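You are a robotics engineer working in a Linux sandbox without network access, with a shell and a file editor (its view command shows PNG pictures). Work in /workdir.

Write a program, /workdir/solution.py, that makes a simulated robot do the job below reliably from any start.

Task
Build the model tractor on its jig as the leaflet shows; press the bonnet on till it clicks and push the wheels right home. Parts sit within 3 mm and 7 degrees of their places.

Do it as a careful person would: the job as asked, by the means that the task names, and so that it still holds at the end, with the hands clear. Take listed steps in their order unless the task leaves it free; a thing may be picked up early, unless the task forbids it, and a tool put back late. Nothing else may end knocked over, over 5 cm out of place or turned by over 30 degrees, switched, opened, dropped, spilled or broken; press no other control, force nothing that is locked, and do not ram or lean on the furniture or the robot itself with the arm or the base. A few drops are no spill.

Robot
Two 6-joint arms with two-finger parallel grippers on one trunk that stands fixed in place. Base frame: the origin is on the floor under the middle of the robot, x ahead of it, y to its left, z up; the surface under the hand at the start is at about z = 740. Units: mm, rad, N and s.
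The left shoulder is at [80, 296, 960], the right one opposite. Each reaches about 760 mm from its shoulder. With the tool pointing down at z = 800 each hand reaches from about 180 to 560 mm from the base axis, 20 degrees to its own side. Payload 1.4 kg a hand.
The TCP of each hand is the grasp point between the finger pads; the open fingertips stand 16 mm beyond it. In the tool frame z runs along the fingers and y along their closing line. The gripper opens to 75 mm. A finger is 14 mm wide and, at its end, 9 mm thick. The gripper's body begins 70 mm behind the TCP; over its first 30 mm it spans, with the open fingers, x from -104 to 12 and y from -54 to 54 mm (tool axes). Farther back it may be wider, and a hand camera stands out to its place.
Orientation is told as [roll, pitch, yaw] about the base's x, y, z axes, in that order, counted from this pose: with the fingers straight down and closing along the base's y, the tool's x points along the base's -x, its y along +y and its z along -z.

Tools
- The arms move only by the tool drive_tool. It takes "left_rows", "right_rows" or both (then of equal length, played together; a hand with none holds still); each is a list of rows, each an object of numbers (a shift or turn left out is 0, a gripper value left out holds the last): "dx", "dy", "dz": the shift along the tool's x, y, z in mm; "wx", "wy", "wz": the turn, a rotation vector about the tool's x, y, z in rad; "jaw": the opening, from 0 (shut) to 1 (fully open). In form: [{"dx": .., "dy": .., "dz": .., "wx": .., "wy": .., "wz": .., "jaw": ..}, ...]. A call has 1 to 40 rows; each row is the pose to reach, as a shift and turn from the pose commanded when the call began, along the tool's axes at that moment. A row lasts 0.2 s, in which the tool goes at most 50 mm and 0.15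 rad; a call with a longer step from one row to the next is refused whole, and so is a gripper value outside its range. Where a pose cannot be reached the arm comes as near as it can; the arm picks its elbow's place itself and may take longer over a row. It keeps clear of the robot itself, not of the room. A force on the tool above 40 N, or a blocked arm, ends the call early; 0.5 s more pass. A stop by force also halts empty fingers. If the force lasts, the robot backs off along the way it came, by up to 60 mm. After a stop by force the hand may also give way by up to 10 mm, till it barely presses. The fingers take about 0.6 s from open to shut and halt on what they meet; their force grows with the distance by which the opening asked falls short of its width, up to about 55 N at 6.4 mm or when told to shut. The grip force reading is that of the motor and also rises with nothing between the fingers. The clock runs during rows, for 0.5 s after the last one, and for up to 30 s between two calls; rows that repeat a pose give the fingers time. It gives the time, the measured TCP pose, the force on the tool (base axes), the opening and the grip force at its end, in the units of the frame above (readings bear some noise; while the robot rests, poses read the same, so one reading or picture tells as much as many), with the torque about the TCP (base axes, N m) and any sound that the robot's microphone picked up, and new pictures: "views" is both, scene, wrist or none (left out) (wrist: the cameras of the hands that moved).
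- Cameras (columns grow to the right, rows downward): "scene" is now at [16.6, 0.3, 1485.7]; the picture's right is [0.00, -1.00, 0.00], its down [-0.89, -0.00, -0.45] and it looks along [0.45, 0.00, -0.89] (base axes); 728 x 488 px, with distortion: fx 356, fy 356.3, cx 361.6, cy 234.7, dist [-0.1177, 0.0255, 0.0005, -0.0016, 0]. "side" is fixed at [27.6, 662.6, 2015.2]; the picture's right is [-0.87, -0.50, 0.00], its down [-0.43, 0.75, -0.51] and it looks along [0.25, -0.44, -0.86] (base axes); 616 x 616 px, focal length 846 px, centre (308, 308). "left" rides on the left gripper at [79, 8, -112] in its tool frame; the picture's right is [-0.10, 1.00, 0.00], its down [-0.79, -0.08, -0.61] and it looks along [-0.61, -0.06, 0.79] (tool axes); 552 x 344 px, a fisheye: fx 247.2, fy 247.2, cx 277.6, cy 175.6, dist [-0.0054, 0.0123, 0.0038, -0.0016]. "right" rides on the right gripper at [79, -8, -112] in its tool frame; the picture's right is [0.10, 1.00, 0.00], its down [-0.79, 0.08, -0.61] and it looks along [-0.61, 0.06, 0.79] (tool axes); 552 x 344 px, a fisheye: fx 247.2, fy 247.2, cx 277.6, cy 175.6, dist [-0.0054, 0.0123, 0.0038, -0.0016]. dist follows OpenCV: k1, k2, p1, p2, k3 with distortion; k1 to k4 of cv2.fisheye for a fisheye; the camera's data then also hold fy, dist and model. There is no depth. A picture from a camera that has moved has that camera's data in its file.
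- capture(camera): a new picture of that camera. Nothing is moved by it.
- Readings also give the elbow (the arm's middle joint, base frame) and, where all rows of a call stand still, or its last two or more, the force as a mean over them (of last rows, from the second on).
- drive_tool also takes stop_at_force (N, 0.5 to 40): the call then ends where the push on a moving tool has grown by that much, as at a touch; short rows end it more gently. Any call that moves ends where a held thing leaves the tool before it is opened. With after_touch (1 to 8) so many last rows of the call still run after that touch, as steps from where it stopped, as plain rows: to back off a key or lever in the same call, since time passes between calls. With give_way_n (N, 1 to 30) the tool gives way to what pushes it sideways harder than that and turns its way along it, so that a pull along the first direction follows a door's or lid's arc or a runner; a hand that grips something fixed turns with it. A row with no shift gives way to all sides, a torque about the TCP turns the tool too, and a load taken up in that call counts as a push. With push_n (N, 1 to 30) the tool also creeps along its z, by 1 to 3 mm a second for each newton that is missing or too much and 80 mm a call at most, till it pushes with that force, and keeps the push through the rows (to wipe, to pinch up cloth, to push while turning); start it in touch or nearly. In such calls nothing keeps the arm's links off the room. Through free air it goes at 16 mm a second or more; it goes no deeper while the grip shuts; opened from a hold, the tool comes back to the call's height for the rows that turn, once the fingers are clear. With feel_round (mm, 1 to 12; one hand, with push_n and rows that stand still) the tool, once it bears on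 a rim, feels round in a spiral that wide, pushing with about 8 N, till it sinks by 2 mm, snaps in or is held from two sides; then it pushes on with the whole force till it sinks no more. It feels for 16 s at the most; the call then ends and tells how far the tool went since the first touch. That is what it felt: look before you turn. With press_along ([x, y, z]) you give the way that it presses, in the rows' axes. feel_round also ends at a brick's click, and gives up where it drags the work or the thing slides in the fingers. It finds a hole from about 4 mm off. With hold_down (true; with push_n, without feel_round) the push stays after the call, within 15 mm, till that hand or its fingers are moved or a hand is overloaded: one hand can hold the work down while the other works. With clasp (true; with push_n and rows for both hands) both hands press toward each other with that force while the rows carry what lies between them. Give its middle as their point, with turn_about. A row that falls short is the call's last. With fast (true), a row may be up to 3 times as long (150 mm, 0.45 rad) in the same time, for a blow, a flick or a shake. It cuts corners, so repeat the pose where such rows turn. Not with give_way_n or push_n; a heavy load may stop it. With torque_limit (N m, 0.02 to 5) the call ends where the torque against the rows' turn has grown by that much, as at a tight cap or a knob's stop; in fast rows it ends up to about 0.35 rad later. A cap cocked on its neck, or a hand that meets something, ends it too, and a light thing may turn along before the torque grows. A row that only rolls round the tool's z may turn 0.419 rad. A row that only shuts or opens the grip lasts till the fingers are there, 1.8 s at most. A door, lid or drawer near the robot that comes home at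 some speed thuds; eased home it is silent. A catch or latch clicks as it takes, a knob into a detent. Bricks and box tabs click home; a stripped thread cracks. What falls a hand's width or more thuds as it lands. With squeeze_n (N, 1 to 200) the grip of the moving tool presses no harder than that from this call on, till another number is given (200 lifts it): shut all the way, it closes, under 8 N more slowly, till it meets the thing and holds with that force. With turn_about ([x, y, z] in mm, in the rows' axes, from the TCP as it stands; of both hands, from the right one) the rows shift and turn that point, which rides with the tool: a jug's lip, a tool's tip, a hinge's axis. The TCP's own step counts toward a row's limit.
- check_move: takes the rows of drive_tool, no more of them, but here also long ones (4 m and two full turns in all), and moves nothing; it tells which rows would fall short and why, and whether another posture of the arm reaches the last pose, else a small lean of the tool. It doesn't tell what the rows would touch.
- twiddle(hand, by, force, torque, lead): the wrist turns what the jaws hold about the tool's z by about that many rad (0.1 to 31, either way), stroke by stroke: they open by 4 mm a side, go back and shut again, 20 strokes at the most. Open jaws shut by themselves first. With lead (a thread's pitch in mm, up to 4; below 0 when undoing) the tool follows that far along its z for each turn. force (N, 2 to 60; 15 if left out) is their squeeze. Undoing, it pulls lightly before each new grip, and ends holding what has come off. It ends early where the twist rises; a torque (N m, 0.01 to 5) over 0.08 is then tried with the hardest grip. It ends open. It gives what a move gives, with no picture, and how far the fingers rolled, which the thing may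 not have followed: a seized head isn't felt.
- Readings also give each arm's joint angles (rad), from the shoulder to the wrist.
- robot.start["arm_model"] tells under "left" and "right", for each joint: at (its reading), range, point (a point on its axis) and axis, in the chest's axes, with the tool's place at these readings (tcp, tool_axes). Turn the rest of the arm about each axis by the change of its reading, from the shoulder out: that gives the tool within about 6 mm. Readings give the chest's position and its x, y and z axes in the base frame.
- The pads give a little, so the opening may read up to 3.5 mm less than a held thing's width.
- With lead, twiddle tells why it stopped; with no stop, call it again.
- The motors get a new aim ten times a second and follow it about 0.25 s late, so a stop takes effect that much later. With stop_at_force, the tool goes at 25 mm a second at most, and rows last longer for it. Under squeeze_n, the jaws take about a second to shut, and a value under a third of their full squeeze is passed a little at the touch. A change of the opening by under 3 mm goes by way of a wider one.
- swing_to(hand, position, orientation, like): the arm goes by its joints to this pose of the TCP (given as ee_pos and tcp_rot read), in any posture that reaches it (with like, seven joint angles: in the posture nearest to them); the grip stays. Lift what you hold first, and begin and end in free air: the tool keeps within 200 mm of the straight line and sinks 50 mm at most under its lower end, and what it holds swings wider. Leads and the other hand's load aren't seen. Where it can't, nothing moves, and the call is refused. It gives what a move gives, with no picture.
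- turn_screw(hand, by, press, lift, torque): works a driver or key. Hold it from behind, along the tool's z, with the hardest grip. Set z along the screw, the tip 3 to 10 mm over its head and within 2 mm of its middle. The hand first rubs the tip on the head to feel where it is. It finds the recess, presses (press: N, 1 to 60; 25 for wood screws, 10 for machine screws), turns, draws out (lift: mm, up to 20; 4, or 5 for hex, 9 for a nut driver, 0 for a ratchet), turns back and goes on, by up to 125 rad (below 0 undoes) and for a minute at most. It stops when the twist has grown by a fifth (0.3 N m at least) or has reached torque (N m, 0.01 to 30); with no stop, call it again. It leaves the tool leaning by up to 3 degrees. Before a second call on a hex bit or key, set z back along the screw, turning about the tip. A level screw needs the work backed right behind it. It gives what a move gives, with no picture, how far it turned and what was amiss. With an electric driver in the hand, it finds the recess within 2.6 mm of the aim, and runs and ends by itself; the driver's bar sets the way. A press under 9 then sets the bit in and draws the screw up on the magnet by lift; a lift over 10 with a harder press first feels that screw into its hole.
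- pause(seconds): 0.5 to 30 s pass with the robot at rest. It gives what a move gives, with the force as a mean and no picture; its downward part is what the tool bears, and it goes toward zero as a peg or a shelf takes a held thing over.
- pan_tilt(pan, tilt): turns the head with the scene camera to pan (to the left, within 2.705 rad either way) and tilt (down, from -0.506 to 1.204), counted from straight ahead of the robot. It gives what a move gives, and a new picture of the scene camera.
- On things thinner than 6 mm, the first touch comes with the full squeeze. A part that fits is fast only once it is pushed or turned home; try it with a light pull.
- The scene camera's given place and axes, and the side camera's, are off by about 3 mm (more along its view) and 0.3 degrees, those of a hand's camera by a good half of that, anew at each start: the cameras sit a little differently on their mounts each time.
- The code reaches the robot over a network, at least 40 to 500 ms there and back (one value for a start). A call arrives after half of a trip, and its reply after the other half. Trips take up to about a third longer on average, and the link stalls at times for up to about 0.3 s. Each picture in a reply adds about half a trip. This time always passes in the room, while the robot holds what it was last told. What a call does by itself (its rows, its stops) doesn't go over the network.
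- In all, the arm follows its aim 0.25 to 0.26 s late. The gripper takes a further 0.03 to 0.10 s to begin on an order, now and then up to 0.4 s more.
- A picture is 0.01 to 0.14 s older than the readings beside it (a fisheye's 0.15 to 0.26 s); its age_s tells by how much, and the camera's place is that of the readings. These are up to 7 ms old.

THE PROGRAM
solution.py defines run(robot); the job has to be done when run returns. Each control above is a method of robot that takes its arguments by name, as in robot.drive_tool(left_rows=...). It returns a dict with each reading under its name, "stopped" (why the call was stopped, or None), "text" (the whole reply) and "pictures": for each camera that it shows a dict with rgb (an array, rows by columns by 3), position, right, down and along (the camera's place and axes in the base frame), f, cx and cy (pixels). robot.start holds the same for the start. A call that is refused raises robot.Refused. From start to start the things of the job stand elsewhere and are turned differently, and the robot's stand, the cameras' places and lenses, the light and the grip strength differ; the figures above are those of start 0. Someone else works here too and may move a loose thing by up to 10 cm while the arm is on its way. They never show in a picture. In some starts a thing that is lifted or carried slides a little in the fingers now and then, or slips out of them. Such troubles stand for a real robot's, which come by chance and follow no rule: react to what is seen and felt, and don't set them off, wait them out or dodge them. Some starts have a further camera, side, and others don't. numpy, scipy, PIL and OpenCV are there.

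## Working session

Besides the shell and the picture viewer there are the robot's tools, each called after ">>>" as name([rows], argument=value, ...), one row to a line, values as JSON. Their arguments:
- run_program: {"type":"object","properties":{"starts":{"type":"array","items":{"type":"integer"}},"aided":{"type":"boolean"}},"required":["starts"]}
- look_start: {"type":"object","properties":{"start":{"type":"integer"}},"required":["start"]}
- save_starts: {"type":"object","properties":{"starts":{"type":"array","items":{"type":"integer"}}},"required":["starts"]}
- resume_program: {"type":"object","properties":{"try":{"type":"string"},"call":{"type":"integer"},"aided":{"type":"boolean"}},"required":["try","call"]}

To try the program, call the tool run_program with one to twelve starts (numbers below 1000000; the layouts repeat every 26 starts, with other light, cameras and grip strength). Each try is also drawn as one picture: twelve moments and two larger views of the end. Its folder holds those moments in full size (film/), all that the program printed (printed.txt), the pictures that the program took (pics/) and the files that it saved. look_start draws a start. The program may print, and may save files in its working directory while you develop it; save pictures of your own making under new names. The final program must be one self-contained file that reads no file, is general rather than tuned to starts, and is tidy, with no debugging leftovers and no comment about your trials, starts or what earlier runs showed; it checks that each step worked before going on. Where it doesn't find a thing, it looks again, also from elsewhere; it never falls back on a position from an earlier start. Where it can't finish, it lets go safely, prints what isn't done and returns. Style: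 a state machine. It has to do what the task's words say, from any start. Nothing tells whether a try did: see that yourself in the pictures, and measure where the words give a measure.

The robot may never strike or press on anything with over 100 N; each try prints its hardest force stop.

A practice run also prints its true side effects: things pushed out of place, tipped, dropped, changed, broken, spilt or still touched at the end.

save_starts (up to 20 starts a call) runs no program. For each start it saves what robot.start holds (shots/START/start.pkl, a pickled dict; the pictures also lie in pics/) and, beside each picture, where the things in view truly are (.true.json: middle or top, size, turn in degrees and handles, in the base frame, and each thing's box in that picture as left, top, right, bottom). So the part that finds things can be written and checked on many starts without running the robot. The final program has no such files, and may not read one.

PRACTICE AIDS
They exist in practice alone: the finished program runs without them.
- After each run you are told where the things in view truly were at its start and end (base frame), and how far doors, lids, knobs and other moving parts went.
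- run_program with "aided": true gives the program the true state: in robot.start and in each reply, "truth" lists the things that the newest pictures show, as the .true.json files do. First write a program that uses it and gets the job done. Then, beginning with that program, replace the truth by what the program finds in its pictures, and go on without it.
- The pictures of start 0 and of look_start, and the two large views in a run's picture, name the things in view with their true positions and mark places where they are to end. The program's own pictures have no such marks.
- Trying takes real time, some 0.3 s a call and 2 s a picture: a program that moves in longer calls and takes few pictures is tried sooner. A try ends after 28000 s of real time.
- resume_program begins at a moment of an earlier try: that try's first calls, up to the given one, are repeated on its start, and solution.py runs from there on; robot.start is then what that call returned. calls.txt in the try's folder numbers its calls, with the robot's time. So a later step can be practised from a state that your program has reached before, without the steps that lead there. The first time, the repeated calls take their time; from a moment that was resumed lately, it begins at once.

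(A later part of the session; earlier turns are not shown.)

>>> run_program(starts=[325,326,329,330,331,332], aided=true)

```text
start 325: the program ran to its end; ended at 1565 s after 841 calls; force stops 0; side effects: none; picture: runs/049_start325/film.png
truly, at the start (base frame, mm): engine block middle [479.0, 328.0, 761.0], turned 59.0 degrees; radiator middle [349.0, 183.0, 770.0], turned 176.0 degrees; exhaust stack middle [525.0, 160.0, 776.0], turned -90.0 degrees; steering wheel middle [573.0, 176.0, 756.0], turned 20.0 degrees; tractor seat middle [565.0, 119.0, 769.0], turned 150.0 degrees; mudguard middle [348.0, 7.0, 759.0], turned 113.0 degrees; big rear wheel middle [390.0, -190.0, 791.0], turned -90.0 degrees; small front wheel middle [605.0, -135.0, 774.0], turned -90.0 degrees; mudguard middle [563.0, 323.0, 757.0], turned -78.0 degrees; big rear wheel middle [490.0, -250.0, 791.0], turned -90.0 degrees; small front wheel middle [605.0, -230.0, 774.0], turned -90.0 degrees; bonnet middle [472.0, 157.0, 766.0], turned 107.0 degrees
truly, at the end (base frame, mm): engine block middle [470.0, 40.0, 811.0], turned -90.0 degrees; radiator middle [469.0, 82.0, 816.0], turned 90.0 degrees; exhaust stack middle [471.0, 63.0, 870.0], turned -101.0 degrees; steering wheel middle [471.0, -15.0, 850.0], turned -89.0 degrees; tractor seat middle [471.0, -56.0, 833.0], turned -90.0 degrees; mudguard middle [434.0, -55.0, 829.0], turned 90.0 degrees; big rear wheel middle [424.0, -55.0, 800.0], turned -90.0 degrees; small front wheel middle [510.0, 71.0, 782.0], turned -90.0 degrees; mudguard middle [507.0, -54.0, 829.0], turned -90.0 degrees; big rear wheel middle [518.0, -54.0, 800.0], turned -90.0 degrees; small front wheel middle [429.0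, 70.0, 782.0], turned -90.0 degrees; bonnet middle [470.0, 46.0, 838.0], turned -90.0 degrees
the steering wheel is not right home
the tractor is built

start 326: the program ran to its end; ended at 1266 s after 710 calls; force stops 0; side effects: none; picture: runs/049_start326/film.png
truly, at the start (base frame, mm): engine block middle [504.0, 332.0, 761.0], turned 127.0 degrees; radiator middle [408.0, 248.0, 770.0], turned 177.0 degrees; exhaust stack middle [475.0, 160.0, 776.0], turned -90.0 degrees; steering wheel middle [530.0, 246.0, 756.0], turned -151.0 degrees; tractor seat middle [393.0, 335.0, 759.0], turned -148.0 degrees; mudguard middle [531.0, 169.0, 759.0], turned 12.0 degrees; big rear wheel middle [340.0, -190.0, 791.0], turned -90.0 degrees; small front wheel middle [555.0, -135.0, 774.0], turned -90.0 degrees; mudguard middle [307.0, 95.0, 759.0], turned 120.0 degrees; big rear wheel middle [440.0, -250.0, 791.0], turned -90.0 degrees; small front wheel middle [555.0, -230.0, 774.0], turned -90.0 degrees; bonnet middle [394.0, 165.0, 766.0], turned 25.0 degrees; tractor chassis middle [420.0, 0.0, 816.0], turned -90.0 degrees; tractor kit board middle [455.0, 0.0, 769.0], turned -90.0 degrees
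truly, at the end (base frame, mm): engine block middle [421.0, 40.0, 811.0], turned 90.0 degrees; radiator middle [420.0, 81.0, 816.0], turned 90.0 degrees; exhaust stack middle [419.0, 63.0, 870.0], turned 178.0 degrees; steering wheel middle [421.0, -15.0, 850.0], turned 152.0 degrees; tractor seat middle [421.0, -56.0, 833.0], turned -90.0 degrees; mudguard middle [458.0, -54.0, 829.0], turned -90.0 degrees; big rear wheel middle [374.0, -55.0, 800.0], turned -90.0 degrees; small front wheel middle [461.0, 71.0, 782.0], turned -90.0 degrees; mudguard middle [384.0, -54.0, 829.0], turned 90.0 degrees; big rear wheel middle [468.0, -54.0, 800.0], turned -90.0 degrees; small front wheel middle [379.0, 70.0, 782.0], turned -89.0 degrees; bonnet middle [420.0, 46.0, 838.0], turned -90.0 degrees
the steering wheel is not right home
the tractor is built

start 329: the program ran to its end; ended at 1794 s after 921 calls; force stops 0; side effects: none; picture: runs/049_start329/film.png
truly, at the start (base frame, mm): engine block middle [354.0, 124.0, 765.0], turned -1.0 degrees; radiator middle [388.0, 287.0, 770.0], turned -73.0 degrees; exhaust stack middle [525.0, 260.0, 776.0], turned -90.0 degrees; steering wheel middle [548.0, 420.0, 747.0], turned -176.0 degrees; tractor seat middle [373.0, 404.0, 769.0], turned 86.0 degrees; mudguard middle [631.0, 139.0, 759.0], turned 176.0 degrees; big rear wheel middle [390.0, -90.0, 791.0], turned -90.0 degrees; small front wheel middle [605.0, -35.0, 774.0], turned -90.0 degrees; mudguard middle [542.0, -184.0, 759.0], turned -143.0 degrees; big rear wheel middle [490.0, -150.0, 791.0], turned -90.0 degrees; small front wheel middle [605.0, -130.0, 774.0], turned -90.0 degrees; bonnet middle [455.0, 306.0, 766.0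], turned -90.0 degrees; tractor chassis middle [470.0, 100.0, 816.0], turned -90.0 degrees; tractor kit board middle [505.0, 100.0, 769.0], turned -90.0 degrees
truly, at the end (base frame, mm): engine block middle [470.0, 140.0, 811.0], turned -90.0 degrees; radiator middle [470.0, 181.0, 816.0], turned -90.0 degrees; exhaust stack middle [471.0, 162.0, 870.0], turned 78.0 degrees; steering wheel middle [471.0, 84.0, 850.0], turned 150.0 degrees; tractor seat middle [471.0, 44.0, 833.0], turned -89.0 degrees; mudguard middle [507.0, 45.0, 829.0], turned -90.0 degrees; big rear wheel middle [424.0, 45.0, 800.0], turned -89.0 degrees; small front wheel middle [512.0, 170.0, 782.0], turned -90.0 degrees; mudguard middle [434.0, 45.0, 829.0], turned 90.0 degrees; big rear wheel middle [518.0, 45.0, 800.0], turned 90.0 degrees; small front wheel middle [429.0, 170.0, 782.0], turned -89.0 degrees; bonnet middle [470.0, 145.0, 838.0], turned -90.0 degrees
the front wheel is not right home
the steering wheel is not right home
the steering wheel is not right home
the tractor is built

start 330: the program ran to its end; ended at 999 s after 518 calls; force stops 0; side effects: tr front1 is still touched; picture: runs/049_start330/film.png
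truly, at the start (base frame, mm): engine block middle [396.0, 139.0, 765.0], turned 112.0 degrees; radiator middle [381.0, 222.0, 760.0], turned 138.0 degrees; exhaust stack middle [575.0, 210.0, 776.0], turned -90.0 degrees; steering wheel middle [565.0, 327.0, 756.0], turned 83.0 degrees; tractor seat middle [489.0, 351.0, 769.0], turned -26.0 degrees; mudguard middle [683.0, 255.0, 759.0], turned -74.0 degrees; big rear wheel middle [440.0, -140.0, 791.0], turned -90.0 degrees; small front wheel middle [655.0, -85.0, 774.0], turned -90.0 degrees; mudguard middle [408.0, 32.0, 759.0], turned 122.0 degrees; big rear wheel middle [540.0, -200.0, 791.0], turned -90.0 degrees; small front wheel middle [655.0, -180.0, 774.0], turned -90.0 degrees; bonnet middle [505.0, 256.0, 766.0], turned -90.0 degrees
truly, at the end (base frame, mm): engine block middle [520.0, 89.0, 811.0], turned 90.0 degrees; radiator middle [520.0, 130.0, 816.0], turned 91.0 degrees; exhaust stack middle [520.0, 112.0, 870.0], turned -91.0 degrees; steering wheel middle [521.0, 34.0, 850.0], turned -14.0 degrees; tractor seat middle [521.0, -7.0, 833.0], turned -90.0 degrees; mudguard middle [484.0, -6.0, 829.0], turned 90.0 degrees; big rear wheel middle [440.0, -140.0, 792.0], turned -90.0 degrees; small front wheel middle [655.0, -85.0, 774.0], turned -90.0 degrees; mudguard middle [558.0, -5.0, 829.0], turned -90.0 degrees; big rear wheel middle [540.0, -200.0, 792.0], turned -90.0 degrees; small front wheel middle [297.0, -370.0, 1107.0], turned 123.0 degrees; bonnet middle [521.0, 95.0, 838.0], turned -90.0 degrees
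not done: front wheel, right; front wheel, left; rear wheel, right; rear wheel, left

start 331: the program ran to its end; ended at 1497 s after 787 calls; force stops 0; side effects: none; picture: runs/049_start331/film.png
truly, at the start (base frame, mm): engine block middle [299.0, 189.0, 765.0], turned 159.0 degrees; radiator middle [333.0, 20.0, 770.0], turned -16.0 degrees; exhaust stack middle [475.0, 110.0, 776.0], turned -90.0 degrees; steering wheel middle [513.0, 190.0, 756.0], turned 12.0 degrees; tractor seat middle [266.0, -11.0, 759.0], turned 146.0 degrees; mudguard middle [499.0, -222.0, 759.0], turned -155.0 degrees; big rear wheel middle [340.0, -240.0, 791.0], turned -90.0 degrees; small front wheel middle [555.0, -185.0, 774.0], turned -90.0 degrees; mudguard middle [539.0, 3.0, 759.0], turned -166.0 degrees; big rear wheel middle [440.0, -300.0, 791.0], turned -90.0 degrees; small front wheel middle [555.0, -280.0, 774.0], turned -90.0 degrees; bonnet middle [405.0, 156.0, 766.0], turned -90.0 degrees
truly, at the end (base frame, mm): engine block middle [420.0, -10.0, 811.0], turned 91.0 degrees; radiator middle [420.0, 31.0, 816.0], turned -90.0 degrees; exhaust stack middle [419.0, 12.0, 870.0], turned -90.0 degrees; steering wheel middle [421.0, -66.0, 850.0], turned -90.0 degrees; tractor seat middle [421.0, -106.0, 833.0], turned -90.0 degrees; mudguard middle [458.0, -105.0, 829.0], turned -90.0 degrees; big rear wheel middle [374.0, -105.0, 800.0], turned -90.0 degrees; small front wheel middle [379.0, 20.0, 782.0], turned 90.0 degrees; mudguard middle [384.0, -105.0, 829.0], turned 90.0 degrees; big rear wheel middle [468.0, -105.0, 800.0], turned -90.0 degrees; small front wheel middle [461.0, 20.0, 782.0], turned -90.0 degrees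; bonnet middle [420.0, -5.0, 838.0], turned -89.0 degrees; tractor chassis middle [421.0, -50.0, 816.0], turned -90.0 degrees
the steering wheel is not right home
the tractor is built

start 332: the program ran to its end; ended at 1456 s after 718 calls; force stops 0; side effects: none; picture: runs/049_start332/film.png
truly, at the start (base frame, mm): engine block middle [209.0, 17.0, 751.0], turned -77.0 degrees; radiator middle [455.0, 476.0, 760.0], turned 40.0 degrees; exhaust stack middle [425.0, 260.0, 776.0], turned -90.0 degrees; steering wheel middle [512.0, 439.0, 746.0], turned -112.0 degrees; tractor seat middle [263.0, 301.0, 769.0], turned 98.0 degrees; mudguard middle [571.0, -68.0, 758.0], turned 95.0 degrees; big rear wheel middle [290.0, -90.0, 791.0], turned -90.0 degrees; small front wheel middle [505.0, -35.0, 774.0], turned -90.0 degrees; mudguard middle [449.0, -54.0, 759.0], turned -20.0 degrees; big rear wheel middle [390.0, -150.0, 791.0], turned -90.0 degrees; small front wheel middle [505.0, -130.0, 774.0], turned -90.0 degrees; bonnet middle [347.0, 367.0, 766.0], turned -81.0 degrees; tractor chassis middle [370.0, 100.0, 816.0], turned -90.0 degrees; tractor kit board middle [405.0, 100.0, 769.0], turned -90.0 degrees
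truly, at the end (base frame, mm): engine block middle [370.0, 140.0, 811.0], turned 90.0 degrees; radiator middle [370.0, 181.0, 816.0], turned -90.0 degrees; exhaust stack middle [369.0, 163.0, 870.0], turned -102.0 degrees; steering wheel middle [371.0, 85.0, 850.0], turned 31.0 degrees; tractor seat middle [371.0, 44.0, 833.0], turned -90.0 degrees; mudguard middle [334.0, 46.0, 829.0], turned 90.0 degrees; big rear wheel middle [324.0, 45.0, 800.0], turned -90.0 degrees; small front wheel middle [411.0, 171.0, 782.0], turned 172.0 degrees; mudguard middle [407.0, 46.0, 829.0], turned -90.0 degrees; big rear wheel middle [418.0, 46.0, 800.0], turned 91.0 degrees; small front wheel middle [329.0, 170.0, 782.0], turned -90.0 degrees; bonnet middle [370.0, 146.0, 838.0], turned -90.0 degrees; tractor chassis middle [370.0, 101.0, 816.0], turned -90.0 degrees
the steering wheel is not right home
the tractor is built
```

```bash
cd /workdir; tail -40 runs/049_start330/log.txt | cut -c1-220; cat src/70_plan.py
```

```text
  refit (-0.5 0.2 0.5|-0.0 -0.7 -0.1) 0.57 117 pics/495_right.png
  reach [ 0.2 -1.5 -1.1] [-0.4 -0.3 -0.3]
  width 46.7 of 47.0 (-0.6 0.4 -1.0|-0.4 0.3 -0.4)
  grip (-0.2 -0.0 -0.2|-0.0 -1.1 0.0) [60.8 61.5 59.  60.8] 177 pics/502_right.png
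  plan 10.8 hand_over/right hand_over/left hand_over/right insert/left
[457] hand_over front wheel, right
  grip (-0.2 -0.0 0.1|-0.0 0.4 0.0) [52.5 52.4 18.1 51.8] 186 pics/505_right.png
  finds (-0.8 -0.1 -0.2|-0.0 0.1 0.0) 0.53 > 0.53 179 1
  refit (-4.5 0.4 0.6|0.0 0.1 -0.5) 0.38 79 pics/508_left.png
  reach [-0.   0.7  3.2] [-0.1 -0.  -0.1]
  reach [ 0.1 -1.1  1.6] [-0.1 -0.2  0.1]
  width 12.3 of 11.9 (1.8 -1.5 0.6|0.5 0.1 -0.2)
  grip (0.1 -0.3 -0.6|0.1 -0.1 -0.0) [51.5 51.7 41.8 51.5] 63 pics/517_left.png
  finds (0.2 2.8 -0.4|-30.1 -0.1 -0.0) 0.51 > 0.52 66 1
  plan 7.7 hand_over/left hand_over/right insert/left
[472] hand_over front wheel, right
  grip (0.0 2.2 -0.3|0.0 -0.1 0.1) [67.  66.2 66.1 65.7] 66 pics/523_left.png
  refit (0.7 0.5 -0.4|-0.0 -0.3 0.7) 0.62 145 pics/526_right.png
  reach [0.7 0.9 1.7] [ 0.4 -0.4  0.2]
  reach [-0.4 -0.6 -3.2] [-0.3  0.3 -0. ]
  reach [-1.  -0.7 -0.9] [-0.2  0.2 -0.1]
  width 46.6 of 47.0 (-0.4 -0.2 1.1|-0.1 -0.3 -0.0)
  grip (0.2 -0.3 -0.5|0.0 -0.7 0.7) [54.  54.6 20.1 54. ] 180 pics/537_right.png
  finds (0.1 -0.6 -0.7|-0.0 -0.7 0.6) 0.55 > 0.56 179 1
  plan 4.3 hand_over/right insert/left
[491] hand_over front wheel, right
  grip (-0.9 -0.5 -0.6|-0.0 1.5 -1.4) [56.1 55.1 24.6 55.8] 178 pics/543_right.png
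  refit (-2.0 -2.2 0.7|-0.1 0.7 -0.4) 0.57 37 pics/546_left.png
  reach [ 0.9 -1.   1.8] [ 0.1 -0.   0.3]
  reach [-0.8  0.9 -0.5] [0.1 0.1 0.1]
  width 50.2 of 47.0 (-2.0 0.3 1.7|0.4 -0.6 3.8)
!! hand_over: the left hand has not got the front wheel as meant
[504] recover front wheel, right
  tight
  grip (1.9 2.6 2.3|0.0 0.4 -0.4) [30.1 30.  19.8 29.8] 351 pics/560_left.png
  finds (2.1 3.2 2.6|0.0 0.6 -0.6) 0.30 > 0.30 351 2
  board [-0.2  0. ] 0.01
[518] give_up front wheel, right
[518] finish front wheel, right
!! not done: front wheel, right; front wheel, left; rear wheel, right; rear wheel, left
# ----------------------------------------------------------------------------------------------
# Grasps, and the order of grasps that takes a part from where it is to its slot
# ----------------------------------------------------------------------------------------------
def roof_pinch(degrees, x, line, width, price):
    """A pinch on a mudguard's roof, at some angle from its top."""
    R = spin(EX, degrees)[:3, :3]
    return R @ (x, 0, 48.4 if line is EZ else 45) - 9 * EZ, R @ line, width, price


# Where the pads may meet a part: the point between them, the closing line, the width, and a price.
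PINCHES = {
    'engine': [((0, 0, 18), EX, 21.8, 0), ((0, 10, 18), EX, 21.8, 0.3), ((0, 0, 14), EY, 47.6, 0.2),
               ((0, 0, 15.1), EZ, 30.2, 0.4)],
    'radiator': [((0, 0, 29), EX, 23.8, 0), ((0, 0, 31), EY, 11.7, 0.2), ((0, 0, 20), EX, 23.8, 0.2),
                 ((0, 0, 9), EY, 11.7, 0.4)],
    'bonnet': [((0, y, 13), EX, 36.2, price) for y, price in ((0, 0), (-18, 0.2), (18, 0.9))],
    'exhaust': [((0, 0, 27), EX, 11.6, 0), ((0, 0, 17), EX, 11.6, 0.4)],
    'seat': [((0, -7, 23), EX, 27.1, 0), ((0, -11.5, 31), EY, 4.8, 0.8), ((0, -1, 19), EY, 25.4, 1.5),
             ((0, -11.5, 32), EX, 26.6, 0.8), ((0, 0, 7), EX, 13.7, 0.3), ((0, 0, 7), EY, 13.7, 0.3)],
    'steering wheel': [((0, 0, 9.7), swung(EZ, deg(a), EX), 33.8, 0) for a in (0, 15, 30, 45)],
    'mudguard': [((7.4, 0, 28), EY, 63.8, 4.5), ((12, 0, 28), EY, 63.8, 4.8), ((0, 0, 10), EX, 3.6, 0.3)]
    + [roof_pinch(a, 7.4, EX, 18.4, 0.2 + abs(a) / 60) for a in (0, -25, 25)]
    + [roof_pinch(a, 11, EZ, 3.0, 0.4) for a in range(-33, 34, 11)],
    'front wheel': [((0, 0, 0), EY, 47.0, 0), ((0, 0, 16), EX, 11.9, 0.2), ((0, 0, 19.5), EX, 11.9, 1.0)],
    'rear wheel': [((0, 0, 32), EX, 20.5, 0), ((0, 0, 35.5), EX, 20.5, 0.5), ((0, 0, 37.5), EX, 20.5, 1.0)],
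}
EDGE_PINCHES = (('mudguard', 63.8), ('seat', 25.4))  # squeezed hard between thin edges, a part may roll out
BACK_OFF, DESCENT = 42.0, 45.0
LIFT, HOVERS = 25.0, (21.0, 17.0, 13.0)
SPARE_TO_TAKE, SPARE_TO_LEAVE, SPARED_IF_TIGHT = 14.0, 8.0, 7.0
REGRASP_PRICE = 3.0
LEANS = pose(9 * EZ) @ spin(EX, np.array([0, -9, 9, -18, 18])) @ pose(-9 * EZ)


def open_for(width, spare=SPARE_TO_TAKE):
    return np.minimum(width + spare, FULL_OPENING)


@lru_cache
def grasps(kind):
    """Tool poses in the part's frame that hold it, with their widths and prices."""
    rows = []
    for point, line, width, price in PINCHES[kind]:
        for angle, y in product(range(0, 360, 5), (line, -line)):
            fingers = swung(line, deg(angle), unit(np.cross(line, EY if abs(line[0]) > 0.99 else EX)))
            depth, extra = (11, 0.4) if angle % 10 else (6, 0)
            axes = np.stack([np.cross(y, fingers), y, fingers], 1)
            rows.append((pose(point - depth * fingers, axes), width, price + extra))
    tools, widths, prices = map(np.array, zip(*rows))
    part = Obstacles([(SHAPES[kind], pose())])
    good = np.ones(len(tools), bool)
    for back, opening, room in ((0, widths + 1, -1.2), (2, open_for(widths), 2.5), (BACK_OFF, 0, 3)):
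        good &= part.distance(hand_bodies(backed(tools, back), opening), 6.0) > room
    return SimpleNamespace(tools=tools[good], widths=widths[good], prices=prices[good])


def backed(tools, distance=BACK_OFF):
    return tools @ pose(-distance * EZ)


def shortfall(value, good, least, stretch=1e-9):
    """A price that grows to 1 as a value falls from good to least, and steeply for a last stretch below that."""
    price = (np.maximum(good - value, 0) / (good - least)) ** 2 + 4 * np.maximum(least - value, 0) / stretch
    return np.where(value < least - stretch, np.inf, price)


class Choices:
    """What each grasp costs an arm with a part at some sites, for each turn that leaves the part as it is
    and each lean of the hand that the closing fingers would even out.

    The prices begin as lower bounds; the room round the hand is checked only at sites that are asked about."""

    def __init__(self, cell, arm, thing, sites, some, way_out, spare, overshoot, leans):
        self.cell, self.arm, self.obstacles = cell, arm, Obstacles(cell.bodies(thing))
        self.way_out, self.way_on = way_out, -overshoot * unit(way_out)
        turns = symmetries(thing.kind)
        self.places, self.leans = sites[:, None] @ np.tile(turns, (len(leans), 1, 1)), np.repeat(leans, len(turns), 0)
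        self.some, self.openings = some, open_for(some.widths, np.array([[spare], [spare - SPARED_IF_TIGHT]]))
        self.prices = np.full(self.places.shape[:2] + some.widths.shape, np.inf)
        self.tight = np.zeros(self.prices.shape, np.int8)
        which = np.nonzero(self.places[:, :, 2, :3] @ some.tools[:, :3, 2].T < 0.2)
        tools = self.tools(*which)
        near = arm.chain.ik(cell.board @ tools)[1] > 0
        which, tools = tuple(index[near] for index in which), tools[near]
        if len(tools):
            ground = hand_height(tools, self.openings[0, which[2]])
            uneven = np.abs(self.leans[which[1], 1, 2]) * (some.widths[which[2]] + 15)
            self.prices[which] = (shortfall(ground, 3.0, -0.5, 1.5) + 3 * shortfall(-uneven, 0, -9) ** 0.5
                                  + 0.8 * np.maximum(tools[:, 2, 2] + 0.7, 0) + arm.dislike(tools))
        self.exact, self.least = np.isinf(self.prices), self.prices.min(1)

    def tools(self, site, turns, grasp):
        return self.places[site, turns] @ self.some.tools[grasp] @ self.leans[turns]

    def step(self, kind, site, grasp):
        best = self.prices[site, :, grasp].argmin()
        return SimpleNamespace(kind=kind, arm=self.arm, place=self.places[site, best], lean=self.leans[best],
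                               grasp=self.some.tools[grasp], width=self.some.widths[grasp],
                               opening=self.openings[self.tight[site, best, grasp], grasp])

    def crowding(self, tools, openings, grace, stretch):
        """A price for the nearness of other things to the hand, as it comes and goes."""
        prices = np.zeros(len(tools))
        for passed in (tools, backed(tools, BACK_OFF / 2), backed(tools), shifted(tools, self.way_out)):
            good = np.isfinite(prices)
            room = self.obstacles.distance(hand_bodies(passed[good], openings[good]), 9.0)
            prices[good] += shortfall(room + grace[good], 9.0, 0.5, stretch) / 2
        return prices

    def check(self, site):
        """Makes the least prices at a site exact; tells whether any was not."""
        prices, exact = self.prices[site], self.exact[site]
        for rounds in count():
            which = np.nonzero(~exact[prices.argmin(0), np.arange(prices.shape[1])])[0]
            if len(which) == 0:
                self.least[site] = prices.min(0)
                return rounds > 0
            turns = prices[:, which].argmin(0)
            tools, openings = self.tools(site, turns, which), self.openings[0, which]
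            ends = np.stack([tools, backed(tools), shifted(tools, self.way_out), shifted(tools, self.way_on)])
            links, margin = self.arm.links_for(ends, 1)
            bulk = corners(self.arm.limbs(links[:3], ends[:3]) + [(PALM_HULL, ends[:3])])
            whole = np.concatenate([bulk, corners(hand_bodies(ends[:3], openings)[:2])], -2)
            grace = 1.5 * np.isinf(self.some.prices[which])
            extra = shortfall(margin.min(0) + grace / 75, 0.2, 0.05, 0.025)
            extra += shortfall(ground_distance(bulk).min((0, 2)) + grace, 15, 5, 4)
            extra += shortfall(furniture_distance(whole).min((0, 2)) + grace, 25, 1, 2)
            extra += shortfall(self.arm.trunk_room(links[[1, 2]], openings).min(0) + 2 * grace, 30, 6, 3)
            rest, crowding = np.isfinite(extra), np.full(len(which), np.inf)
            room = self.obstacles.distance(hand_bodies(tools[rest], self.some.widths[which[rest]]), 3.0)
            extra[rest] += 2 * shortfall(room + grace[rest] / 2, 3.0, 0.3, 2.0)
            for tight, stretch in enumerate((0.1, 2.3)):
                rest = np.isfinite(extra) & np.isinf(crowding)
                openings = self.openings[tight, which[rest]]
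                crowding[rest] = 2.5 * tight + self.crowding(tools[rest], openings, grace[rest], stretch)
                self.tight[site, turns[rest], which[rest]] = tight
            prices[turns, which] += extra + crowding
            exact[turns, which] = True


class Meetings:
    """What it costs to pass a part in the air from each grasp of one arm to each grasp of the other."""

    def __init__(self, cell, giver, thing, some):
        self.cell, self.giver, self.taker, self.some = cell, giver, cell.other(giver), some
        turns = symmetries(thing.kind)
        self.turns = turns[::max(1, len(turns) // 16)]
        self.onward = (self.turns[:, None] @ some.tools).reshape(-1, 4, 4)
        facing = (some.tools[:, :3, 2] @ self.onward[:, :3, 2].T).astype(np.float32)
        self.least = REGRASP_PRICE + shortfall(-facing, 0.0, -0.5).astype(np.float32)
        self.prices, self.exact, self.spots, self.checks = self.least.copy(), np.isinf(self.least), {}, 0

    @cached_property
    def held_out(self):
        """Tool poses (base frame) in which the giver can hold a part out between the arms."""
        draw, n = self.cell.random.uniform, 4000
        tools = pose(np.stack([draw(300, 460, n), draw(-90, 90, n), draw(930, 1030, n)], 1),
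                     Rotation.random(n, random_state=1).as_matrix())
        tools = tools[(self.giver.chain.ik(tools)[1] > 0.25) & (tools[:, 2, 2] < 0.2)][:250]
        return tools[self.prices_for(self.giver, tools) < 1]

    def prices_for(self, arm, tools):
        margin = np.minimum(*(arm.chain.ik(T)[1] for T in (tools, backed(tools, 50))))
        prices = shortfall(margin, 0.3, 0.1) + 0.5 * np.maximum(tools[..., 2, 2] + 0.5, 0)
        good = np.isfinite(prices)
        if good.any():
            tools = inv(self.cell.board) @ tools[good]
            pts = corners([(PALM_HULL, tools), (PALM_HULL, backed(tools, 50))])
            room = np.minimum(furniture_distance(pts), trunk_distance(apply(self.cell.board, pts)) - 20)
            prices[good] += shortfall(room.min(-1), 40, 20) + shortfall(pts[..., 2].min(-1), 150, 125)
            prices[good] += arm.dislike(tools)
        return prices

    def check(self, gives, takes):
        """Makes the prices of these pairs of grasps exact. Ever less is hoped of the rest, so that a search ends."""
        widths = self.some.widths
        depths = np.minimum((inv(self.cell.board) @ self.held_out)[:, 0, 3] - TABLE_FRONT, 150)
        near_edge = (depths.max() - depths) / 120
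        for give in np.unique(gives):
            some = takes[gives == give]
            tools, openings = inv(self.some.tools[give]) @ self.onward[some], open_for(widths[some % len(widths)])
            extra = np.zeros(len(some))
            for opening, ours, theirs in ((widths[give], 0, 0), (widths[give], 0, 15), (open_for(widths[give]), 0, 0),
                                          (open_for(widths[give]), 15, 0)):
                good, hand = np.isfinite(extra), Obstacles(hand_bodies(backed(pose(), ours), opening))
                near = hand.distance(hand_bodies(backed(tools[good], theirs), openings[good]), 10.0)
                extra[good] += shortfall(near, 10.0, 4.0) / 3
            for i in np.nonzero(np.isfinite(extra))[0]:
                prices = self.prices_for(self.taker, self.held_out @ tools[i]) + near_edge
                extra[i] += prices.min()
                self.spots[give, some[i]] = inv(self.cell.board) @ self.held_out[prices.argmin()]
            self.prices[give, some] = self.least[give, some] + extra
            self.exact[give, some] = True
        self.checks += 1
        self.prices[~self.exact] += self.checks / 5000


def resting_sites(cell, thing, least_steadiness):
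    """Poses in which a part can be set down at free spots of the mat, and a price for each."""
    shape, spots = thing.shape, np.mgrid[-85:110:15, -265:270:15, 15:16].reshape(3, -1).T.astype(float)
    room = np.min([other.outside(apply(inv(T), spots)) for other, T in cell.bodies(thing)], 0)
    room = np.minimum(room - shape.radius, 60) * (beyond_mat(spots) < -shape.radius - 3)
    spots = [spots[np.argmax(room - size(spots[:, :2] - wish) / 6)] for wish in ((-40, 210), (-80, 0), (20, -150))]
    sites, prices = zip(*[(pose(spot) @ T @ pose(R=R) @ pose(-shape.middle), 10 / steadiness) for spot in spots
                          for steadiness, R in rests(thing.kind) if steadiness > least_steadiness
                          for T in turns_about(EZ, 8)])
    return set_down(shape, np.array(sites)), np.array(prices)


def grasp_held(thing):
    return SimpleNamespace(tools=inv(thing.grip)[None], widths=np.array([thing.width]), prices=np.array([np.inf]))


def easiest_take(cell, thing, way_out):
    """The step that gets a part into a free hand most easily, or None."""
    some, options = grasps(thing.kind), []
    for arm in cell.free_arms():
        choices = Choices(cell, arm, thing, thing.place[None], some, way_out, SPARE_TO_TAKE, 3, LEANS[:1])
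        choices.check(0)
        prices = choices.least[0] + some.prices
        options.append((prices.min(), choices.step('take', 0, prices.argmin())))
    price, step = min(options, key=lambda option: option[0])
    return step if np.isfinite(price) else None


def easiest_rest(cell, thing):
    """The step that sets a held part down most easily, or None."""
    sites, prices = resting_sites(cell, thing, 3)
    choices = Choices(cell, thing.hand, thing, sites, grasp_held(thing), EZ * LIFT, SPARE_TO_TAKE, 3, LEANS[:1])
    for site in range(len(sites)):
        choices.check(site)
    prices = prices + choices.least[:, 0]
    return choices.step('put_down', prices.argmin(), 0) if np.isfinite(prices.min()) else None


def pushed(shape, T, point, way, length):
    """The poses that a lying part passes as a fingertip pushes a point of it along a level way."""
    poses = [T]
    for _ in range(int(length / 5)):
        lever = (point - apply(poses[-1], shape.middle)) * (1, 1, 0)
        angle = np.degrees(np.cross(lever, 5 * way)[2] / (lever @ lever + (0.6 * shape.radius) ** 2))
        poses.append(pose(point + 5 * way) @ spin(EZ, angle) @ pose(-point) @ poses[-1])
        point = point + 5 * way
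    return np.array(poses)


def free_pushes(cell, thing):
    """Pushes, at random, that leave a part clear of all else and on the same level."""
    shape, obstacles, pushes = thing.shape, Obstacles(cell.bodies(thing)), []
    skin = apply(thing.place, shape.skin)
    skin = skin[skin[:, 2] < skin[:, 2].min() + 14]
    for angle, share, length in cell.random.uniform((0, 0.1, 15), (2 * np.pi, 0.9, 65), (120, 3)):
        way, across = swung(EZ, angle, EX), skin @ swung(EZ, angle, EY)
        point = skin[np.argmin(skin @ way + 3 * np.abs(across - across.min() - share * np.ptp(across)))]
        poses = pushed(shape, thing.place, point, way, length)
        room, pts = obstacles.distance([(shape, poses)]), apply(poses[-1], shape.corners)
        if (room.min() > min(room[0] - 0.5, 4) and np.ptp(set_down(shape, poses)[:, 2, 3]) < 2
                and apart(poses[0], poses[-1])[1] < 50
                and furniture_distance(pts).min() > 0 and pts[:, 0].min() > TABLE_FRONT + 30):
            pushes.append(SimpleNamespace(start=point - 16 * way, shift=way * (length + 8), place=poses[-1]))
    return pushes[:40]


def easiest_nudge(cell, thing):
    """The push with shut fingers that brings a part to where it is most easily taken, else nearer; or None."""
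    pushes, some = free_pushes(cell, thing), grasps(thing.kind)
    sites = np.array([thing.place] + [push.place for push in pushes])
    prices = 30 + apply(sites, thing.shape.middle)[:, 0] / 10
    for arm in cell.arms:
        choices = Choices(cell, arm, thing, sites, some, EZ * LIFT, SPARE_TO_TAKE, 3, LEANS[:1])
        for site in range(len(sites)):
            choices.check(site)
        prices = np.minimum(prices, (choices.least + some.prices).min(1))
    options = []
    for price, push in sorted(zip(prices[1:], pushes), key=lambda pair: pair[0]):
        ground = TABLE_Z * (beyond_mat(push.start) > 8)
        for arm in cell.arms:
            tools = pose(push.start) @ cell.tool_turns(arm, push.start, 500) @ pose(-14 * EZ)
            tools = shifted(tools, np.outer(ground + 3 - corners(hand_bodies(tools, 0)[:2])[..., 2].min(-1), EZ))
            tools = tools[arm.chain.ik(cell.board @ tools)[1] > 0.03][:120]
            extra = np.zeros(len(tools))
            for shift, left_out in ((0, None), (DESCENT * EZ / 2, None), (DESCENT * EZ, None),
                                    (push.shift / 2, thing), (push.shift, thing)):
                good = np.isfinite(extra)
                if good.any():
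                    links, margin = arm.links_for(shifted(tools[good], shift), 1)
                    room = cell.clearance(arm, links, cell.obstacles(arm, left_out=left_out), False, 0)
                    room = np.minimum(room, arm.trunk_room(links, 0))
                    extra[good] += (shortfall(margin, 0.2, 0.04) + shortfall(room, 4, 1)) / 3
            if np.isfinite(extra).any():
                step = SimpleNamespace(kind='nudge', arm=arm, tool=tools[extra.argmin()], **vars(push))
                options.append((price + extra.min(), step))
        if len(options) > 3:
            break
    note('  nudges', len(pushes), np.sort(prices[1:])[:6], [round(float(option[0]), 1) for option in options])
    return min(options, key=lambda option: option[0])[1] if options else None


class Plan:
    """The cheapest way for a part into a slot, by at most three changes of grasp; step is what to do first."""

    def __init__(self, cell, thing, slot):
        self.cell, self.thing, self.some = cell, thing, grasps(thing.kind)
        if thing.hand:
            self.some = SimpleNamespace(**{key: np.concatenate([held, getattr(self.some, key)])
                                           for key, held in vars(grasp_held(thing)).items()})
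        place, way_out = cell.slot_pose(slot)
        self.fits = self.choices(place[None], way_out * (slot.depth + min(HOVERS)), SPARE_TO_LEAVE, 8)
        self.entry = np.full((2, len(self.some.tools)), np.inf)
        if thing.hand:
            self.entry[cell.arms.index(thing.hand), 0] = 0
        else:
            self.picks = self.choices(thing.place[None], leans=LEANS[:1] if thing.kind in HOLDERS else LEANS)
            for a, choices in enumerate(self.picks):
                choices.check(0)
                self.entry[a] = choices.least[0] + self.some.prices
        for choices in self.fits:
            choices.check(0)
        self.price, self.step = self.solve(0)
        for changes, worth_it in ((2, REGRASP_PRICE + 0.5), (3, 4 * REGRASP_PRICE)):
            if self.price > worth_it and np.isfinite(self.entry).any():
                self.price, self.step = next(filter(None, map(self.solve, [changes] * 700)), (self.price, self.step))

    def choices(self, sites, way_out=EZ * LIFT, spare=SPARE_TO_TAKE, overshoot=8.0, leans=LEANS[:1]):
        return [Choices(self.cell, arm, self.thing, sites, self.some, way_out, spare, overshoot, leans)
                for arm in self.cell.arms]

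    @cached_property
    def meetings(self):
        return [Meetings(self.cell, arm, self.thing, self.some) for arm in self.cell.arms]

    @cached_property
    def stations(self):
        """The choices at free spots of the mat, with the part set down in each way; and each such site's price."""
        if self.thing.kind in HOLDERS:
            return self.choices(pose(1000 * EZ)[None]), np.array([np.inf])
        sites, prices = resting_sites(self.cell, self.thing, 9)
        return self.choices(sites), prices + REGRASP_PRICE

    def solve(self, changes):
        """The price and the first step; None if a lower bound on the way had to be made exact."""
        arms, some = self.cell.arms, self.some
        values, options = [np.array([choices.least[0] for choices in self.fits])], []
        for _ in range(changes):
            (stations, site_prices), onward = self.stations, values[-1] + some.prices
            from_site = site_prices + np.min([(stations[a].least + onward[a]).min(1) for a in (0, 1)], 0)
            by_site = [choices.least + from_site[:, None] for choices in stations]
            by_hand = [meetings.prices + np.tile(onward[1 - a], len(meetings.turns)).astype(np.float32)
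                       for a, meetings in enumerate(self.meetings)]
            options.append((by_site, by_hand))
            values.append(np.min([values[0], np.min(by_site, 1), [prices.min(1) for prices in by_hand]], 0))
        entry, price, steps = self.entry, (self.entry + values[-1]).min(), []
        while np.isfinite(price):
            a, g = np.unravel_index((entry + values[-1]).argmin(), entry.shape)
            if not steps and not self.thing.hand:
                steps.append(self.picks[a].step('take', 0, g))
            if values[0][a, g] <= values.pop()[a, g] if len(values) > 1 else True:
                steps.append(self.fits[a].step('insert', 0, g))
                note('  plan %.1f' % price, *[f'{step.kind}/{step.arm.side}' for step in steps])
                return price, steps[0]
            by_site, by_hand = options.pop()
            if by_site[a][:, g].min() <= by_hand[a][g].min():
                stations, site = self.stations[0], by_site[a][:, g].argmin()
                if any([choices.check(site) for choices in stations]):
                    return None
                steps.append(stations[a].step('put_down', site, g))
                entry = np.array([choices.least[site] + some.prices for choices in stations])
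            else:
                meetings, taken = self.meetings[a], by_hand[a][g].argmin()
                if not meetings.exact[g, taken]:
                    totals = np.where(meetings.exact, np.inf, by_hand[a] + entry[a][:, None].astype(np.float32))
                    rows = np.argsort(totals.min(1))[:4]
                    best = np.argsort(totals[rows], 1)[:, :50]
                    finite = np.isfinite(np.take_along_axis(totals[rows], best, 1))
                    meetings.check(rows[np.nonzero(finite)[0]], best[finite])
                    return None
                width = some.widths[taken % len(some.widths)]
                steps.append(SimpleNamespace(kind='hand_over', arm=arms[a], tool=meetings.spots[g, taken], lean=pose(),
                                             grasp=meetings.onward[taken], width=width, opening=open_for(width)))
                entry = np.full(entry.shape, np.inf)
                entry[1 - a, taken % len(some.widths)] = 0
        return np.inf, None
```

View /workdir/runs/049_start330/film.png

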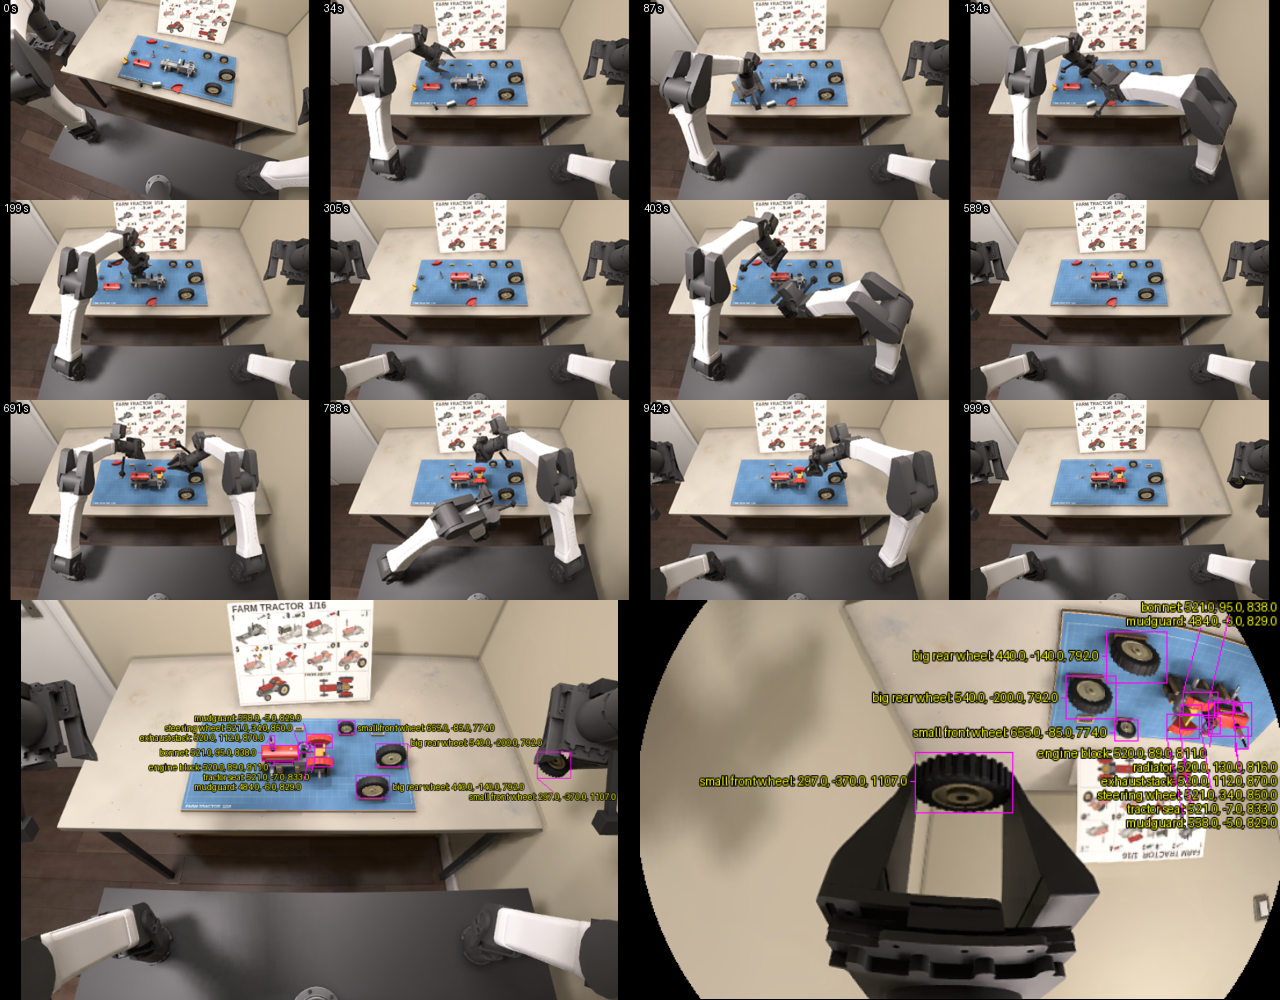

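```bash
cd /workdir; ls runs/049_start330/pics | tail -14; cat mont.py | head -30; sed -n '/^50[0-9]\|^49[0-9]\|^51[0-9]/p' runs/049_start330/calls.txt | cut -c1-160 | tail -32
```

```text
526_right.json
526_right.png
537_right.json
537_right.png
543_right.json
543_right.png
546_left.json
546_left.png
557_right.json
557_right.png
560_left.json
560_left.png
566_scene.json
566_scene.png
import sys,cv2,numpy as np
def mont(files,out,cols=2,s=1.5,crop=None,rot=False):
    ims=[]
    for f in files:
        im=cv2.imread(f) if isinstance(f,str) else f
        if crop: im=im[crop[1]:crop[3],crop[0]:crop[2]]
        if rot: im=im[::-1,::-1]
        im=cv2.resize(im,None,fx=s,fy=s,interpolation=cv2.INTER_CUBIC) if s!=1 else im.copy()
        if isinstance(f,str): cv2.putText(im,f.split('/')[-1][:-4],(5,15),0,0.5,(0,255,255),1)
        ims.append(im)
    h=max(i.shape[0] for i in ims); w=max(i.shape[1] for i in ims)
    ims=[cv2.copyMakeBorder(i,0,h-i.shape[0],0,w-i.shape[1],0) for i in ims]
    while len(ims)%cols: ims.append(np.zeros_like(ims[0]))
    cv2.imwrite(out,np.vstack([np.hstack(ims[i:i+cols]) for i in range(0,len(ims),cols)]))
if __name__=='__main__':
    import glob
    d=sys.argv[1]; cols=int(sys.argv[2]); s=float(sys.argv[3])
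    crop=None; a=sys.argv[4:]
    if ',' in a[0]: crop=[int(x) for x in a[0].split(',')]; a=a[1:]
    mont([sorted(glob.glob(f'{d}/pics/{x.zfill(3)}*.png'))[0] for x in a],'v/a.png',cols,s,crop)
490 933.6 s drive_tool
491 933.8 s capture
492 936.2 s check_move
493 941.8 s drive_tool
494 942.1 s check_move
495 948.8 s drive_tool
496 949.1 s capture
497 949.7 s check_move
498 954.9 s drive_tool
499 955.2 s capture
500 955.6 s check_move
501 959.6 s drive_tool
502 959.9 s check_move
503 965.2 s drive_tool
504 971.0 s drive_tool
505 972.1 s drive_tool
506 972.4 s check_move
507 975.6 s drive_tool
508 976.0 s check_move
509 979.0 s drive_tool
510 979.2 s capture
511 980.8 s check_move
512 985.9 s drive_tool
513 986.2 s capture
514 987.5 s check_move
515 992.0 s drive_tool
516 992.4 s check_move
517 998.9 s drive_tool
518 999.2 s capture
```

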